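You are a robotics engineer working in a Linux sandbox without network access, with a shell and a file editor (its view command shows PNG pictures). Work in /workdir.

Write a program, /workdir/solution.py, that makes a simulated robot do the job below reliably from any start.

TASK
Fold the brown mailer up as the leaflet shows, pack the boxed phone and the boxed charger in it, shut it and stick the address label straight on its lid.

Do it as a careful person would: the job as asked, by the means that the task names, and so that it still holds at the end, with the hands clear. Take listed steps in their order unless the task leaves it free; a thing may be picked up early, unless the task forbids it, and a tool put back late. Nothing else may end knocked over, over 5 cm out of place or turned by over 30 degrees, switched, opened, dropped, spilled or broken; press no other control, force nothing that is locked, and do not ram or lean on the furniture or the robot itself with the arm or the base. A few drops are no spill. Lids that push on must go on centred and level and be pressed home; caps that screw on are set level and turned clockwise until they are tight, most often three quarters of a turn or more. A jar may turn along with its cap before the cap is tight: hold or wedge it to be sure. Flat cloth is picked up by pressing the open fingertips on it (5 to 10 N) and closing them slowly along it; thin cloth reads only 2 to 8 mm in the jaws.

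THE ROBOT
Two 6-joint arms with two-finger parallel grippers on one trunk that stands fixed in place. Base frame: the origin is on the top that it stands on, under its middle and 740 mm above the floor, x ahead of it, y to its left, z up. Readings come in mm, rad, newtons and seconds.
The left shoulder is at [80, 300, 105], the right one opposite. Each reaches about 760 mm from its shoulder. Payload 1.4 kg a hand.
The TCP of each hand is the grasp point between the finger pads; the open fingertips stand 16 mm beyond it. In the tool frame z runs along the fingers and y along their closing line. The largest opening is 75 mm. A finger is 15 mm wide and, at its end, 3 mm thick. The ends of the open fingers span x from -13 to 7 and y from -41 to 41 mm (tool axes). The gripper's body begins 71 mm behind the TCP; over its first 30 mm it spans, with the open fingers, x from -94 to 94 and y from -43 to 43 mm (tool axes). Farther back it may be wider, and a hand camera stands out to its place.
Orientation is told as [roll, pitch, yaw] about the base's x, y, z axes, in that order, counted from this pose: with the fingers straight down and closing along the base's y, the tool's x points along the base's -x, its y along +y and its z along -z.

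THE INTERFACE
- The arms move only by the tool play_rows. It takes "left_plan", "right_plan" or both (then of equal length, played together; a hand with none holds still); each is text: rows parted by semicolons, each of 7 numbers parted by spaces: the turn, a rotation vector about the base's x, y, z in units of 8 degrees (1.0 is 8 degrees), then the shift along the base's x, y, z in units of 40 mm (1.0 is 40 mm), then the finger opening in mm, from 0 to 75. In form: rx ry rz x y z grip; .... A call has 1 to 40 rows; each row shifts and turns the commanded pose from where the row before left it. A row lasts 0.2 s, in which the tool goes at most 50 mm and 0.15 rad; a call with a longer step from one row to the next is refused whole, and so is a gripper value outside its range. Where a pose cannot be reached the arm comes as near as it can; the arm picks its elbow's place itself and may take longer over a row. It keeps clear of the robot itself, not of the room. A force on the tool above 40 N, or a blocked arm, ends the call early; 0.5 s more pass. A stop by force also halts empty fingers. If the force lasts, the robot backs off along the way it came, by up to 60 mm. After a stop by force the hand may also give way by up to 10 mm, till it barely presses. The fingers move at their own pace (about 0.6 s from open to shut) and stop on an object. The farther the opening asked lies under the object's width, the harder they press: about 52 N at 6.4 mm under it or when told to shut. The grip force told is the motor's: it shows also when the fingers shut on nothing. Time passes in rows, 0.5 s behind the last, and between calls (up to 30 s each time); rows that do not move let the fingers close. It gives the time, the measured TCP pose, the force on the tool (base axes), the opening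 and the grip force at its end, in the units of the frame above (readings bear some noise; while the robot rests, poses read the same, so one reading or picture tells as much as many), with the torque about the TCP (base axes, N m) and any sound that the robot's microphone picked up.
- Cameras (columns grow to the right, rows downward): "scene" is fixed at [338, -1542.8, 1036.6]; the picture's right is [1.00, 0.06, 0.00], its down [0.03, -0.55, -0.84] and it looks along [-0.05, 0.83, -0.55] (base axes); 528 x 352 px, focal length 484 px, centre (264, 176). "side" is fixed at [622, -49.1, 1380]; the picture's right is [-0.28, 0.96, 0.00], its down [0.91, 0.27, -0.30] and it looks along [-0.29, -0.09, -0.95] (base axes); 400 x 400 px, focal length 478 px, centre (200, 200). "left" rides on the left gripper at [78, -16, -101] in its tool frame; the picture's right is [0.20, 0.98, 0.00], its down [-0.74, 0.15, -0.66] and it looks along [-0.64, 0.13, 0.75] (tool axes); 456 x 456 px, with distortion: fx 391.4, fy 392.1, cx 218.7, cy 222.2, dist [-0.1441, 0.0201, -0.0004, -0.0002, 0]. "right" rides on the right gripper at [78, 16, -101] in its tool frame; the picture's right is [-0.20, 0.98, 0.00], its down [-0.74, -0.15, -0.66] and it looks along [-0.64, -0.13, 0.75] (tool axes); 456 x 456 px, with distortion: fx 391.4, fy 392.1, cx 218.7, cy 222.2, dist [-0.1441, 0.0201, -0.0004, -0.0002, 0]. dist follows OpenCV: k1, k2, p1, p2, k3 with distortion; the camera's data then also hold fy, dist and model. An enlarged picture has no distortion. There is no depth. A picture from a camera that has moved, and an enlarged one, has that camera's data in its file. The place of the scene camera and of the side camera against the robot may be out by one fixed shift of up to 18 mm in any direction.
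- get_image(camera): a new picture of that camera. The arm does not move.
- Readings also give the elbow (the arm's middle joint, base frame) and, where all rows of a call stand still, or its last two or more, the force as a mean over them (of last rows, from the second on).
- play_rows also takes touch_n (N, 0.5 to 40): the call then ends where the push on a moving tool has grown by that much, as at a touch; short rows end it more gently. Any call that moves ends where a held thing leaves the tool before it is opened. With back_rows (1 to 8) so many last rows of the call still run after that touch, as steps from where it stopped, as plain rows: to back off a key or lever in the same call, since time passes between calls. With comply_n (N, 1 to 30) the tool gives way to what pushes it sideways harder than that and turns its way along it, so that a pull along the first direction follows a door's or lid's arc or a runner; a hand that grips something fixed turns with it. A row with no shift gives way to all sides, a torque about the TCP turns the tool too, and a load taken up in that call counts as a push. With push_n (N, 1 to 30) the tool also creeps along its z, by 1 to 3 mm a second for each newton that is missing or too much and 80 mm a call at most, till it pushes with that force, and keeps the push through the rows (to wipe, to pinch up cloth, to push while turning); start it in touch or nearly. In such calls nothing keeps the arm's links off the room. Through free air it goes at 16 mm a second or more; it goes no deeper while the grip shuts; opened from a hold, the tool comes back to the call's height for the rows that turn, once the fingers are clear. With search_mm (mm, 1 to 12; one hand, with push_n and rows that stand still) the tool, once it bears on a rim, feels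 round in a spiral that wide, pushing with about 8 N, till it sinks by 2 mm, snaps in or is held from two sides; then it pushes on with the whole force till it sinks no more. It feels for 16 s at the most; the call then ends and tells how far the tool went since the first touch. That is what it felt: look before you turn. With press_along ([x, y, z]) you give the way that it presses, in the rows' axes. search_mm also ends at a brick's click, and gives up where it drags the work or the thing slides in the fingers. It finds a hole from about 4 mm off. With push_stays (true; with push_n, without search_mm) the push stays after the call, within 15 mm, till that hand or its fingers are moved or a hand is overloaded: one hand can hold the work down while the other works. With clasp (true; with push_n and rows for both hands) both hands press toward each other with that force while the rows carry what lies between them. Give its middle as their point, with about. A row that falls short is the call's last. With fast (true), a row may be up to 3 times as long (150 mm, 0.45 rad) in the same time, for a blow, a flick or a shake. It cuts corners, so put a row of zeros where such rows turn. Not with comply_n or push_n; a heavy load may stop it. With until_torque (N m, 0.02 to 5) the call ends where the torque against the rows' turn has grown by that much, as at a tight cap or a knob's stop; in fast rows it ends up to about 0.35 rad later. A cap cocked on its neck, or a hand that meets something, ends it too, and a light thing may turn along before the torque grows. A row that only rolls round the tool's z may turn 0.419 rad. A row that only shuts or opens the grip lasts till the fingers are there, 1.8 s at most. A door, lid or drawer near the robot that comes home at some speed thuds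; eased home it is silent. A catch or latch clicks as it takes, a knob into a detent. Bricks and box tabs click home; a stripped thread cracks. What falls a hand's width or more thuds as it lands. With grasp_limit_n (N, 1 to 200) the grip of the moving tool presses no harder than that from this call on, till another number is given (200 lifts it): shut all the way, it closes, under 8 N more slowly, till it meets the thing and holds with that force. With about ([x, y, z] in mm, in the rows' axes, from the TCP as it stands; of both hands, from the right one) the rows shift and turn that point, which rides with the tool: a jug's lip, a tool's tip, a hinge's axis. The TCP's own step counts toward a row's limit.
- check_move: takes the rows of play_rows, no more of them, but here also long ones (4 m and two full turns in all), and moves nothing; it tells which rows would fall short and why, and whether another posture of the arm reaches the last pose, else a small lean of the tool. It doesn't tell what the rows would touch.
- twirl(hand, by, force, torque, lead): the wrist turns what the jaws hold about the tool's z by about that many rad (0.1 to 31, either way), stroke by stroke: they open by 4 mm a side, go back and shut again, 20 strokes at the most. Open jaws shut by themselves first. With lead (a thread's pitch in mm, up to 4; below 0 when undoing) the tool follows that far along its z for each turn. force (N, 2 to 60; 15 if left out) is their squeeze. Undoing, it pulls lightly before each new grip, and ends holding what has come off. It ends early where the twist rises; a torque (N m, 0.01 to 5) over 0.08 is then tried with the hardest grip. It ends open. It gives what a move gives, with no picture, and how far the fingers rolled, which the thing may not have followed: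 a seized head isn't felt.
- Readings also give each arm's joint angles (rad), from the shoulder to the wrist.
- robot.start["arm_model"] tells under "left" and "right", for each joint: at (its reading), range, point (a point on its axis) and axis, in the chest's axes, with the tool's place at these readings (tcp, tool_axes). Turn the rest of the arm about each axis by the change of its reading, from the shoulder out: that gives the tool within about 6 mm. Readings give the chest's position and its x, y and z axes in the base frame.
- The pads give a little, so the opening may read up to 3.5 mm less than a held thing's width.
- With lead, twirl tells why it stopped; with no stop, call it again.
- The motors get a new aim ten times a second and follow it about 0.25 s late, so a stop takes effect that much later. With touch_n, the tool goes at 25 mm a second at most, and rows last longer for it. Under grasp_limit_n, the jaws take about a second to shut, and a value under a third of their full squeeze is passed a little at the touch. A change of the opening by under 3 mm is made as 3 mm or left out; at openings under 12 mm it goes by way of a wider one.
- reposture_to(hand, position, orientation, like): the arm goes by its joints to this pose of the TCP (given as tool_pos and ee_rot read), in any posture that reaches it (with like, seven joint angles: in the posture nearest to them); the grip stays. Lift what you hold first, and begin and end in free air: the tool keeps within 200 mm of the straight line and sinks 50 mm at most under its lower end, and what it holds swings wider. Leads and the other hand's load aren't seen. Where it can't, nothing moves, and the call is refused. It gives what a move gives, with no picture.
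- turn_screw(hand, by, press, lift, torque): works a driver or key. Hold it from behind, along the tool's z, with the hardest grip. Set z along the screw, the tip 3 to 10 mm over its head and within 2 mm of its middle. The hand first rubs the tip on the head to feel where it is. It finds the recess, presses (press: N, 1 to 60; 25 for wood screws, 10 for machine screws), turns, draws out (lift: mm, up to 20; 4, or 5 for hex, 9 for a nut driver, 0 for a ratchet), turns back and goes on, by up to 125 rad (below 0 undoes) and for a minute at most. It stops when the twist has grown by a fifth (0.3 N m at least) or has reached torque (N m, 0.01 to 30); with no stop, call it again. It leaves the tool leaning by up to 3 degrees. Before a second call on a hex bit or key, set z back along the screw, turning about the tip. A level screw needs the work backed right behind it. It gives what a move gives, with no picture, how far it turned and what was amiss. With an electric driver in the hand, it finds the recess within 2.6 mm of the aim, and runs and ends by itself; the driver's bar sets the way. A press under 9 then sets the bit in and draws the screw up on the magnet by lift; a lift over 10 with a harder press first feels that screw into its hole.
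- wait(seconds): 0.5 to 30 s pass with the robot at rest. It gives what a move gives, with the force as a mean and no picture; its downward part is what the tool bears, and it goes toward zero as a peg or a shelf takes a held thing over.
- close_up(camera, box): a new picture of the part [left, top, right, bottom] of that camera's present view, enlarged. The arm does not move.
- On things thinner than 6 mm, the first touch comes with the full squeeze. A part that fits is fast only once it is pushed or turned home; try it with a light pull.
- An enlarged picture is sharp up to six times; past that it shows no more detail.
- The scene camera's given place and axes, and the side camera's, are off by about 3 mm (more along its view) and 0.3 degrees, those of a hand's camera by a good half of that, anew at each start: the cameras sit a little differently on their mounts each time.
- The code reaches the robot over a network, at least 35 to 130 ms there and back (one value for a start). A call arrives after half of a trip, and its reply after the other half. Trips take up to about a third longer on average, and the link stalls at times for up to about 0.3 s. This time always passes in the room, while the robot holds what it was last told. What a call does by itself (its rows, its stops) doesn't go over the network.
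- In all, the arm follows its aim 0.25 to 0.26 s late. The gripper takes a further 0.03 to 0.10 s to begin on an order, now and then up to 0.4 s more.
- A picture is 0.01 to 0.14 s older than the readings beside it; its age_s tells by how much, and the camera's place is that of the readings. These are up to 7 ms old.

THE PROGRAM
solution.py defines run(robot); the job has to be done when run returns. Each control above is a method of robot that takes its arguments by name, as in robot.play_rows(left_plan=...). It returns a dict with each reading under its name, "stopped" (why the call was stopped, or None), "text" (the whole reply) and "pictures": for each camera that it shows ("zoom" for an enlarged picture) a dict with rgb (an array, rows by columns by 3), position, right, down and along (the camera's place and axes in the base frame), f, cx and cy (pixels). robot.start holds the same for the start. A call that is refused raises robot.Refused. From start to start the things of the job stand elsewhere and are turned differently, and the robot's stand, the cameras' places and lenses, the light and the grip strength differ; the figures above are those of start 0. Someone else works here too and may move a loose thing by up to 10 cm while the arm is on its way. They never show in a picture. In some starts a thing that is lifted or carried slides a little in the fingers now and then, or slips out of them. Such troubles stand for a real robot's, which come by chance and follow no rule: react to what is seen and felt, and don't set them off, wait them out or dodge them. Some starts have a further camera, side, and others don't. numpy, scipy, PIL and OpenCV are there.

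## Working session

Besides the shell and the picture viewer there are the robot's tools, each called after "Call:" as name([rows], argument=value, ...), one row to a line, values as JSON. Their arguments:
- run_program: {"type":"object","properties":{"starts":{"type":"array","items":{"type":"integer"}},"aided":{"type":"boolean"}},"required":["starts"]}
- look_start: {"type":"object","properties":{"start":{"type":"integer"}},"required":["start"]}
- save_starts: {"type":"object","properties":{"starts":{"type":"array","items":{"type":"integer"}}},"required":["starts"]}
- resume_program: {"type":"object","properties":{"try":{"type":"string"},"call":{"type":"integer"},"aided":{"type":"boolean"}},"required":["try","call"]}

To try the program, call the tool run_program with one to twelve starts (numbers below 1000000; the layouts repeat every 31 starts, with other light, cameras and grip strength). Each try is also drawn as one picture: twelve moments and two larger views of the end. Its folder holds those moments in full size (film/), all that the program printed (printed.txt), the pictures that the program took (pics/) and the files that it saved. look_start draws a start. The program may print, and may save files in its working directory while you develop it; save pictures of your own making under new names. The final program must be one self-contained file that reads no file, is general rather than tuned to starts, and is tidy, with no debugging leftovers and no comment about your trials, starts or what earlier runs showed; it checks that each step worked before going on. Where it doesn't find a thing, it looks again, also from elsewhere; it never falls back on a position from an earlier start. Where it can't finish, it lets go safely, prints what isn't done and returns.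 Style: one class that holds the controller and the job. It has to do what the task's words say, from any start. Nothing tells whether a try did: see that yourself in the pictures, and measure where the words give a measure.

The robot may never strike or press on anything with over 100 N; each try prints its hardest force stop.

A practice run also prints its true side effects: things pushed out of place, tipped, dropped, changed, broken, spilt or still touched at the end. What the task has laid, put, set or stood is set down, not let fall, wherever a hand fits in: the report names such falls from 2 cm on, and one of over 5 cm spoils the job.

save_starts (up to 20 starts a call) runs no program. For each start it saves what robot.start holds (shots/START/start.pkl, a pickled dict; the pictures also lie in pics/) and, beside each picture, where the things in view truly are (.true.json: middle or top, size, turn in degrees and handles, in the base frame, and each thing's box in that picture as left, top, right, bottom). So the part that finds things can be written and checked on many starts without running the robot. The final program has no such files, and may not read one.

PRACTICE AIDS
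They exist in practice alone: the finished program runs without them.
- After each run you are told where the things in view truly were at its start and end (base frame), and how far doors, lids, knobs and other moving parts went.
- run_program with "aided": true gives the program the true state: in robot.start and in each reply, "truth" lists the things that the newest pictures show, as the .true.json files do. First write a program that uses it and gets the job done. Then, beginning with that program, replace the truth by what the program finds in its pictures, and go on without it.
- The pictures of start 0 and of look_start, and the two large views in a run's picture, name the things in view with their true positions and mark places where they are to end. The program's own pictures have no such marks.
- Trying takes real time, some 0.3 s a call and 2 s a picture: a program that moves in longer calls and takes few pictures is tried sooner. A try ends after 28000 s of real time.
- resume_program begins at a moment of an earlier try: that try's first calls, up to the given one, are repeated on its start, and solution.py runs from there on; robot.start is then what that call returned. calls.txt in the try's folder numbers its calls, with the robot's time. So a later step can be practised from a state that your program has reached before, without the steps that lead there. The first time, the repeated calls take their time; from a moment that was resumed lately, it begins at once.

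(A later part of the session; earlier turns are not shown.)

```bash
cd /workdir && cat src/b_arm.py src/c_plan.py src/z_dev.py
```

```text
class MailerJob:
    """The controller of both arms, what they see, and the job."""

    def __init__(self, robot):
        self.robot = robot
        self.reading = robot.start
        self.arms = {hand: self.arm_geometry(robot.start['arm_model'][hand]) for hand in HANDS}
        self.joint_offset = {hand: vec(0, -1.3, -0.4, -0.4, 0, 0) for hand in HANDS}
        self.grip = {hand: float(np.clip(robot.start[hand + '_gripper_width'], 0, 75)) for hand in HANDS}
        self.aim, self.sent = {}, {}
        self.anchor(*HANDS)
        self.box = np.eye(4)
        self.folds = {name: 0.0 for name in PANELS if name != 'floor'}
        self.edge = None
        self.things = {}
        self.random = np.random.default_rng(0)

    # ---------------------------------------------------------------- kinematics

    def arm_geometry(self, model):
        """The arm's axes and links in the posture nearest to the model's that points the tool straight down."""
        chest = vec(*self.reading['chest position'])
        arm = {'at': np.array(model['at'])[JOINTS], 'range': np.array(model['range'])[JOINTS],
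               'point': np.array(model['point'])[JOINTS] + chest,
               'axis': np.array([unit(model['axis'][j]) for j in JOINTS]),
               'tool': pose(nearest_axes(np.array(model['tool_axes']).T), model['tcp'] + chest)}
        home = vec(0, *arm['at'][1:3], np.pi - arm['at'][1:3].sum(), np.pi / 2, 0)
        links = self.links(arm, home)
        point = np.array([apply(link, p) for link, p in zip(links, arm['point'])])
        axis = np.array([link[:3, :3] @ a for link, a in zip(links, arm['axis'])])
        tool = links[-1] @ arm['tool']
        wrist = vec(point[5, 0], point[5, 1], point[4, 2])
        plane = [complex(p[0] - point[0, 0], p[2]) for p in (point[1], point[2], point[3], wrist)]
        return dict(arm, at=home, point=point, axis=axis, tool=tool, plane=plane, wrist=apply(inverse(tool), wrist))

    @staticmethod
    def links(arm, joints):
        motion, links = np.eye(4), []
        for axis, point, angle in zip(arm['axis'], arm['point'], np.degrees(joints - arm['at'])):
            motion = motion @ turn(axis * angle, point)
            links.append(motion)
        return links

    def forward(self, hand, joints):
        arm = self.arms[hand]
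        return self.links(arm, joints)[-1] @ arm['tool']

    def solve(self, hand, target):
        """The joint angles of a pose, and by how many degrees they stay within their ranges."""
        arm = self.arms[hand]
        wrist = apply(target, arm['wrist']) - vec(*arm['point'][0, :2], 0)
        heading = bearing(wrist)
        m = rotation([0, 0, -heading]) @ target[:3, :3] @ TOOL_DOWN
        pitch = np.arctan2(m[0, 2], m[2, 2])
        swing = -np.arcsin(np.clip(m[1, 2], -1, 1))
        spin = np.arctan2(m[1, 0], m[1, 1])
        shoulder, elbow, knuckle, centre = arm['plane']
        upper, fore = elbow - shoulder, knuckle - elbow
        span = complex(norm(wrist[:2]), wrist[2]) + (knuckle - centre) * np.exp(-1j * pitch) - shoulder
        cosine = (abs(span) ** 2 - abs(upper) ** 2 - abs(fore) ** 2) / (2 * abs(upper) * abs(fore))
        bend = np.angle(fore / upper) + np.arccos(np.clip(cosine, -1, 1))
        lift = -np.angle(span / (upper + fore * np.exp(-1j * bend)))
        sense = np.sign([arm['axis'][0, 2], 1, 1, 1, arm['axis'][4, 0], arm['axis'][5, 2]])
        joints = arm['at'] + sense * vec(np.radians(heading), lift, bend, pitch - lift - bend, swing, spin)
        room = np.degrees(min((joints - arm['range'][:, 0]).min(), (arm['range'][:, 1] - joints).min()))
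        return joints, min(room, 100 * (0.95 - cosine))

    def sag(self, hand, joints):
        """How far the arm's own weight bends each joint beyond its reading."""
        arm = self.arms[hand]
        links, point = self.links(arm, joints), arm['point']
        middles = ((point[1] + point[2]) / 2, (point[2] + point[3]) / 2 + [40, 0, 0], point[4],
                   point[5] + [0, 0, 20], point[5] + [-5, 0, -50])
        middles = np.array([apply(link, middle) for link, middle in zip(links[1:], middles)])
        weights = 9.81e-3 * vec(1.3, 0.9, 0.45, 0.35, 0.7)
        torque = np.zeros(6)
        for j in range(1, 6):
            axis = links[j][:3, :3] @ arm['axis'][j]
            lever = weights[j - 1:] @ (middles[j - 1:] - apply(links[j], point[j]))
            torque[j] = axis[1] * lever[0] - axis[0] * lever[1]
        return SAG_PER_NM * torque

    def joint_error(self, hand, joints):
        return np.radians(self.joint_offset[hand] + self.sag(hand, joints))

    # ---------------------------------------------------------------- readings

    def joints(self, hand):
        return np.array(self.reading[hand + '_joint angles'])[JOINTS]

    def read_pose(self, hand):
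        roll, pitch, yaw = np.degrees(self.reading[hand + '_ee_rot'])
        axes = rotation([0, 0, yaw]) @ rotation([0, pitch, 0]) @ rotation([roll, 0, 0]) @ TOOL_DOWN
        return pose(axes, self.reading[hand + '_tool_pos'])

    def tool(self, hand):
        """Where the TCP truly is: its reading, corrected for the joints' offsets and sag."""
        joints = self.joints(hand)
        true = self.forward(hand, joints + self.joint_error(hand, joints))
        return true @ inverse(self.forward(hand, joints)) @ self.read_pose(hand)

    def tip(self, hand):
        return apply(self.tool(hand), TIP)

    def force(self, hand):
        return np.array(self.reading.get(hand + '_mean force', self.reading[hand + '_wrist_force']))

    def opening(self, hand):
        return self.reading[hand + '_gripper_width']

    # ---------------------------------------------------------------- motion

    def anchor(self, *hands):
        """Count the next rows from where the hands have got to."""
        for hand in hands:
            self.aim[hand], self.sent[hand] = self.tool(hand), self.read_pose(hand)

    def command(self, hand, target):
        """The pose to ask for so that the TCP truly gets to the target."""
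        joints, _ = self.solve(hand, target)
        asked = self.forward(hand, joints - self.joint_error(hand, joints))
        return asked @ inverse(self.forward(hand, joints)) @ target

    def play(self, hand, path, grip=None, step=25.0, rest=0, **options):
        """Take a hand through its poses, with one opening or one for each. Returns whether all rows ran."""
        path = list(path) or [self.aim[hand]]
        grips = np.broadcast_to(self.grip[hand] if grip is None else grip, len(path))
        rows = [(self.aim[hand], self.grip[hand] if np.ndim(grip) else grips[0])]
        for target, opening in zip(path, grips):
            last, was = rows[-1]
            count = max(norm((target - last)[:3, 3]) / step, norm(rotation_vector(target @ inverse(last))) / min(7, step))
            count = max(1, int(np.ceil(count - 1e-6)))
            rows += [(between(last, target, part), was + part * (opening - was))
                     for part in np.arange(1, count + 1) / count]
        rows = rows[1:] + rows[-1:] * rest
        for first in range(0, len(rows), 40):
            plan = ';'.join(self.row(hand, *row) for row in rows[first:first + 40])
            self.take(self.robot.play_rows(**{hand + '_plan': plan}, **options))
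            if self.reading['stopped'] or 'out of reach' in self.reading['text']:
                self.anchor(hand)
                return False
        return True

    def row(self, hand, target, opening):
        last = self.sent[hand]
        if not np.allclose(target, self.aim[hand], atol=1e-6):
            self.sent[hand] = self.command(hand, target)
        self.aim[hand], self.grip[hand] = target, opening
        numbers = [*rotation_vector(self.sent[hand] @ inverse(last)) / 8, *(self.sent[hand] - last)[:3, 3] / 40]
        return ' '.join(f'{number:.5f}' for number in numbers) + f' {opening:.1f}'

    def take(self, reply):
        self.reading = reply

    def move(self, hand, *path, grip=None, **options):
        return self.play(hand, path, grip, **options)

    def nudge(self, hand, offset, **options):
        return self.move(hand, shift(offset) @ self.aim[hand], **options)

    def strain(self, hand, goal, most=30.0, within=3.0, tries=3, **options):
        """Lead the command ahead of a loaded tool, by `most` mm at the most, until its tip is at the goal."""
        for _ in range(tries):
            miss = apply(goal, TIP) - self.tip(hand)
            if norm(miss) < within:
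                return True
            lead = apply(self.aim[hand], TIP) - apply(goal, TIP) + miss
            if not self.move(hand, shift(lead * most / max(most, norm(lead))) @ goal, step=6, **options):
                return False
        return norm(apply(goal, TIP) - self.tip(hand)) < within

    def press(self, hand, force, along=(0, 0, -1)):
        """Bear on what lies just below the fingers, and keep bearing on it."""
        return self.move(hand, rest=9, push_n=force, press_along=list(along), push_stays=True)

    # ---------------------------------------------------------------- keeping clear

    def balls(self, hand, target, joints, opening):
        """The hand and its arm as balls; the first four are the ends of the fingers."""
        finger = FINGER + [0, opening / 2, 0, 0]
        fingers = np.stack([finger, finger * [1, -1, 1, 1]], 1).reshape(-1, 4)
        balls = np.vstack([fingers, PALM, vec(*HAND_CAMERA) * [1, 1 if hand == 'right' else -1, 1, 1]])
        balls[:, :3] = apply(target, balls[:, :3])
        arm = self.arms[hand]
        lift, bend, pitch = np.exp(-1j * np.cumsum((joints - arm['at'])[1:4]))
        shoulder, elbow, knuckle, wrist = arm['plane']
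        upper, fore = (elbow - shoulder) * lift, (knuckle - elbow) * bend
        spots = np.r_[shoulder + upper * np.linspace(0.4, 1, 4), shoulder + upper + fore * np.linspace(0.2, 1, 5),
                      shoulder + upper + fore + (wrist - knuckle + vec(0, 62)) * pitch]
        heading = joints[0] * arm['axis'][0, 2]
        links = np.c_[arm['point'][0, :2] + np.outer(spots.real, [np.cos(heading), np.sin(heading)]), spots.imag,
                      np.full(len(spots), 40.0)]
        return np.vstack([balls, links])

    def balls_now(self, hand):
        return self.balls(hand, self.tool(hand), self.joints(hand), self.opening(hand))

    def surroundings(self, box=None, folds=None, skip=()):
        """The table, the robot's pole, the things on the table and the mailer's panels, as blocks."""
        box, folds = self.box if box is None else box, {**self.folds, **(folds or {})}
        world = np.eye(4)
        blocks = [block(world, (-500, -1500, -60), (self.edge, 1500, 0)), block(world, (-50, -50, 0), (50, 50, 900)),
                  block(world, (-500, -1500, 0), (-60, 1500, 500)), block(world, (-500, 620, 0), (1500, 900, 900))]
        blocks += [block(frame, size * [-0.5, -0.5, 0], size * [0.5, 0.5, 1])
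                   for name, (frame, size) in self.things.items() if name not in skip]
        for name, (*_, outline) in PANELS.items():
            if name not in skip:
                low, high = np.min(outline, 0), np.max(outline, 0)
                high[0] -= 25 * (name[0] == 'wing')
                blocks.append(block(box @ panel_pose(name, folds), (*low, 0), (*high, CARD)))
        return np.array([frame for frame, _ in blocks]), np.array([half for _, half in blocks])

    def clearances(self, hand, target, joints, blocks, opening, other):
        """How far each ball of an arm is from the blocks, and how far the arm is from the other one."""
        balls = self.balls(hand, target, joints, opening)
        if other is None:
            return gaps(balls, blocks), np.inf
        apart = np.linalg.norm(balls[:, None, :3] - other[:, :3], axis=2) - balls[:, 3:] - other[:, 3]
        return gaps(balls, blocks), min(apart[22:, 22:].min() - 22, apart.min())

    def trouble(self, hand, target, blocks, opening=0.0, other=None, margin=6.0):
        """Zero where the arm reaches a pose with room to spare, and the greater the less it does."""
        joints, room = self.solve(hand, target)
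        gap, apart = self.clearances(hand, target, joints, blocks, opening, other)
        return max(0.0, 4 - room) ** 2 + (np.maximum(0, margin - gap[4:]) ** 2).sum() / 4 + max(0.0, 8 - apart) ** 2 / 8

    def reach(self, hand, place, axes, give, blocks, point=TIP, also=(), **limits):
        """The pose that puts a point of the tool at a place, turned from the wished axes no more than it must be.

        `give` holds the turns about the tool's axes that count as little; `also` are shifts to be reached as well.
        Returns the pose, its trouble, and how far it departs from the wish.
        """
        give = np.asarray(give, float)

        def posed(change):
            return tip_pose(axes @ rotation(change), place, point)

        def trouble(change):
            target = posed(change)
            return sum(self.trouble(hand, shift(offset) @ target, blocks, **limits) for offset in [(0, 0, 0), *also])

        def departure(change):
            return ((change / np.maximum(give, 1e-6)) ** 2).sum()

        change, _ = descend(lambda change: trouble(change) + departure(change), np.minimum(give, 20))
        return posed(change), trouble(change), departure(change)

    def route(self, hand, first, last, blocks, other, opening):
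        """Poses through free air from one pose to another, along which every joint turns evenly; None if none."""
        weight, limits = np.degrees(vec(7, 7, 6, 4, 3.5, 2)), self.arms[hand]['range']
        ends = [np.clip(self.solve(hand, end)[0], *limits.T) for end in (first, last)]

        def steps(a, b, size):
            count = int(norm((b - a) * weight) / size) + 1
            return [a + (b - a) * (i + 1) / count for i in range(count)]

        def clearance(joints):
            gap, apart = self.clearances(hand, self.forward(hand, joints), joints, blocks, opening, other)
            return min(gap.min(), apart + 8)

        def free(a, b, margin):
            between_them = steps(a, b, 18)
            return all(clearance(q) >= min(margin, *(gap - 2 + 0.1 * norm((q - end) * weight)
                                                     for gap, end in zip(end_gaps, ends)))
                       for q in between_them[::-4] + between_them)

        def sample():
            raised = shift(*self.random.normal(0, 60, 2), self.random.uniform(0, 220)) @ between(
                first, last, np.clip(self.random.uniform(-0.3, 1.3), 0, 1))
            spread = self.random.normal(0, self.random.choice([0.1, 0.3, 0.6]), 6)
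            return np.clip(self.solve(hand, raised)[0] + spread, limits[:, 0] + 0.07, limits[:, 1] - 0.07)

        def search(margin, tries):
            if free(*ends, margin):
                return ends
            trees = [[[end]] for end in ends]
            for _ in range(tries):
                joints, reached = sample(), []
                for tree in trees:
                    way = min(tree, key=lambda way: norm((way[-1] - joints) * weight))
                    for stop in (joints, steps(way[-1], joints, 120)[0]):
                        if free(way[-1], stop, margin):
                            tree.append(way + [stop])
                            reached += [tree[-1]] * (stop is joints)
                            break
                if len(reached) == 2:
                    return shorten(reached[0] + reached[1][-2::-1], margin)
            return None

        def shorten(way, margin):
            for _ in range(3):
                way = way[:1] + [q for a, b in zip(way, way[1:]) for q in steps(a, b, 90)]
                short, k = way[:1], 0
                while k < len(way) - 1:
                    k = next(n for n in range(len(way) - 1, k, -1) if n == k + 1 or free(way[k], way[n], margin))
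                    short.append(way[k])
                way = short[::-1]
            return way[::-1]

        end_gaps = [clearance(end) for end in ends]
        way = search(24, 150) or search(12, 300) or search(4, 400)
        return way and [self.forward(hand, q) for a, b in zip(way, way[1:]) for q in steps(a, b, 42)][:-1] + [last]

    def travel(self, hand, goal, grip=None, skip=()):
        """Move a hand through free air and make up for what the arm falls short."""
        self.anchor(hand)
        opening = self.grip[hand] if grip is None else grip
        path = self.route(hand, self.aim[hand], goal, self.surroundings(skip=skip), self.balls_now(OTHER[hand]), opening)
        done = bool(path) and self.move(hand, *path, grip=grip, step=45)
        self.anchor(hand)
        if done and norm(self.tip(hand) - apply(goal, TIP)) > 2.5:
            done = self.move(hand, goal)
        return done

import pickle, base64, traceback, zlib
np.set_printoptions(precision=1, suppress=True, linewidth=200)
SKIP=('left_','right_','time','chest','right joints','left joints','hardest press','stops so far')
OFF={13:([0.5,-0.9,-0.7,0.15,1.8,-0.7],[0.08,-1.68,0.1,-1.01,-0.57,2.53])}
NAMES={'front wall':'front','back wall':'back','lid':'lid','tuck flap':'flap'}
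for w,s_ in(('left',-1),('right',1)):
    NAMES.update({w+' front ear':('front ear',s_),w+' back ear':('back ear',s_),w+' outer wall':('outer',s_),w+' wall top':('rim',s_),w+' inner wall':('inner',s_)})
def short(k): return k if isinstance(k,str) else ''.join(w[0] for w in k[0].split())+'+-'[k[1]<0]
def proj(p,X):
    Y=(np.asarray(X,float)-p['position'])@np.array([p['right'],p['down'],p['along']]).T
    return np.array([p['f']*Y[0]/Y[2]+p['cx'],p['f']*Y[1]/Y[2]+p['cy']])
class Dev(MailerJob):
    def __init__(s,robot):
        s.f=open('log.txt','w'); s.rec=[]; s.n=0; s.truth={}; s.cams=dict(robot.start.get('pictures',{})); s.shown=0
        st=None
        if 'STATE' in globals():
            st=pickle.loads(zlib.decompress(base64.b64decode(STATE)))
            s.__dict__.update(st); s.robot=robot; s.reading=robot.start
        else: MailerJob.__init__(s,robot)
        s.note(robot.start)
    def log(s,*a): print(*a,file=s.f,flush=True)
    def note(s,r):
        for t in r.get('truth',[]) or []: s.truth[t['name'].replace('brown mailer ','')]=dict(t,at=r.get('time',s.reading['time']))
    def take(s,r):
        s.n+=1; s.note(r); s.reading=r
        extra=[l for l in r['text'].split('\n') if not l.startswith(SKIP) and 'changed by as much' not in l and l.strip()]
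        if extra: s.log('   >>',' | '.join(extra)[:230])
    def command(s,h,M):
        q,room=s.solve(h,M)
        if room<s.__dict__.get('_worst',0): s._worst=room; s._wq=(h,np.degrees(q).round())
        return MailerJob.command(s,h,M)
    def play(s,h,path,grip=None,tag=None,**kw):
        s._worst=0; ok=MailerJob.play(s,h,path,grip,**kw)
        if s._worst<0: s.log('   !! limit',round(s._worst,1),*s._wq)
        if tag: s.state(tag,[h])
        if ok and 'push_n' not in kw: s.rec.append(dict(cam=None,hand=h,q=s.joints(h),sent=s.sent[h],read=s.read_pose(h),F=np.array(s.reading[h+'_wrist_force']),M=np.array(s.reading[h+'_moment'])))
        return ok
    def state(s,tag='',hands=HANDS):
        for h in hands:
            P=s.tool(h); C=s.aim[h]; R=s.box[:3,:3].T
            s.log(f"#{s.n} {s.reading['time']:.0f}s {tag} {h[0]} tip{apply(inverse(s.box),s.tip(h))} lag{R@(apply(C,TIP)-s.tip(h))} rl{norm(rotation_vector(C@inverse(P))):.0f} F{R@s.force(h)} w{s.opening(h)} g{s.reading[h+'_grip_force']}")
    def keep(s,p,cam,name):
        s.rec.append(dict(cam=cam,name=name,pic=p,n=s.n,r={k:v for k,v in s.reading.items() if k not in('pictures','text','truth')},truth=dict(s.truth),box=s.box.copy(),folds=dict(s.folds)))
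        if name: s.shown+=1; cv2.imwrite(f'v_{s.shown:02d}_{name}.png',p['rgb'][:,:,::-1])
    def pic(s,cam,name=None):
        r=s.robot.get_image(camera=cam); s.n+=1; s.note(r); p=s.cams[cam]=r['pictures'][cam]; s.keep(p,cam,name); return p
    def zoom(s,cam,c,rad,name=None):
        p=s.cams[cam]; H,W=p['rgb'].shape[:2]
        u,v=proj(p,c); w=min(H/2,p['f']*rad/norm(np.array(c)-p['position'])); wx=w*W/H
        u=np.clip(u,wx,W-wx); v=np.clip(v,w,H-w)
        r=s.robot.close_up(camera=cam,box=[int(max(0,u-wx)),int(max(0,v-w)),int(min(W,u+wx)),int(min(H,v+w))]); s.n+=1; s.note(r)
        z=r['pictures']['zoom']; s.keep(z,cam+'_zoom',name); return z
    def true_box(s):
        m=s.truth['brown mailer']; y=yaw_of(s.box)
        return flat_pose(m['centre'][0],m['centre'][1],y+wrap(m['yaw']-90-y,180))
    def angles(s,tag=''):
        m=s.truth['brown mailer']; now=max(t['at'] for t in s.truth.values())
        for k,t in s.truth.items():
            if 'now' in t and k not in NAMES:
                NAMES[k]=('wing',-1 if 'left' in k else 1) if 'left' in k or 'right' in k else 'flap'
        s.log(f'  T#{s.n}',tag,np.array(m['centre']),round(yaw_of(s.true_box())),m['tilt'],' '.join(f"{short(NAMES[k])}={t['now']:.0f}{'?' if t['at']<now-1 else ''}" for k,t in sorted(s.truth.items()) if 'now' in t and abs(t['now'] or 0)>1))
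    def see(s,name,cam='side',rad=230,c=(0,0,40),show=True):
        s.zoom(cam,apply(s.box,c),rad,name if show else None); s.angles(name)
    def sync(s,**guess):
        if 'dry' in vars(type(s.robot)) and s.n>0: return
        s.box=s.true_box()
        for k,t in s.truth.items():
            if 'now' in t and k in NAMES: s.folds[NAMES[k]]=t['now']
    def route(s,h,*a,**k):
        path=MailerJob.route(s,h,*a,**k)
        if path is None: raise RuntimeError('no route '+h)
        return path
    def mark(s,name):
        s.take(s.robot.wait(seconds=0.5))
        st={k:v for k,v in s.__dict__.items() if k not in('robot','f','rec','reading','shown')}
        st['cams']={k:dict(v,rgb=np.zeros(v['rgb'].shape,np.uint8)) for k,v in s.cams.items()}
        open(f'mark_{name}.txt','w').write(f'{s.n}\n'+base64.b64encode(zlib.compress(pickle.dumps(st))).decode())
        s.log('MARK',name,s.n)
def run(robot):
    c=Dev(robot)
    try: exp(c)
    except Exception: c.log(traceback.format_exc())
    finally: pickle.dump(c.rec,open('rec.pkl','wb'))
```

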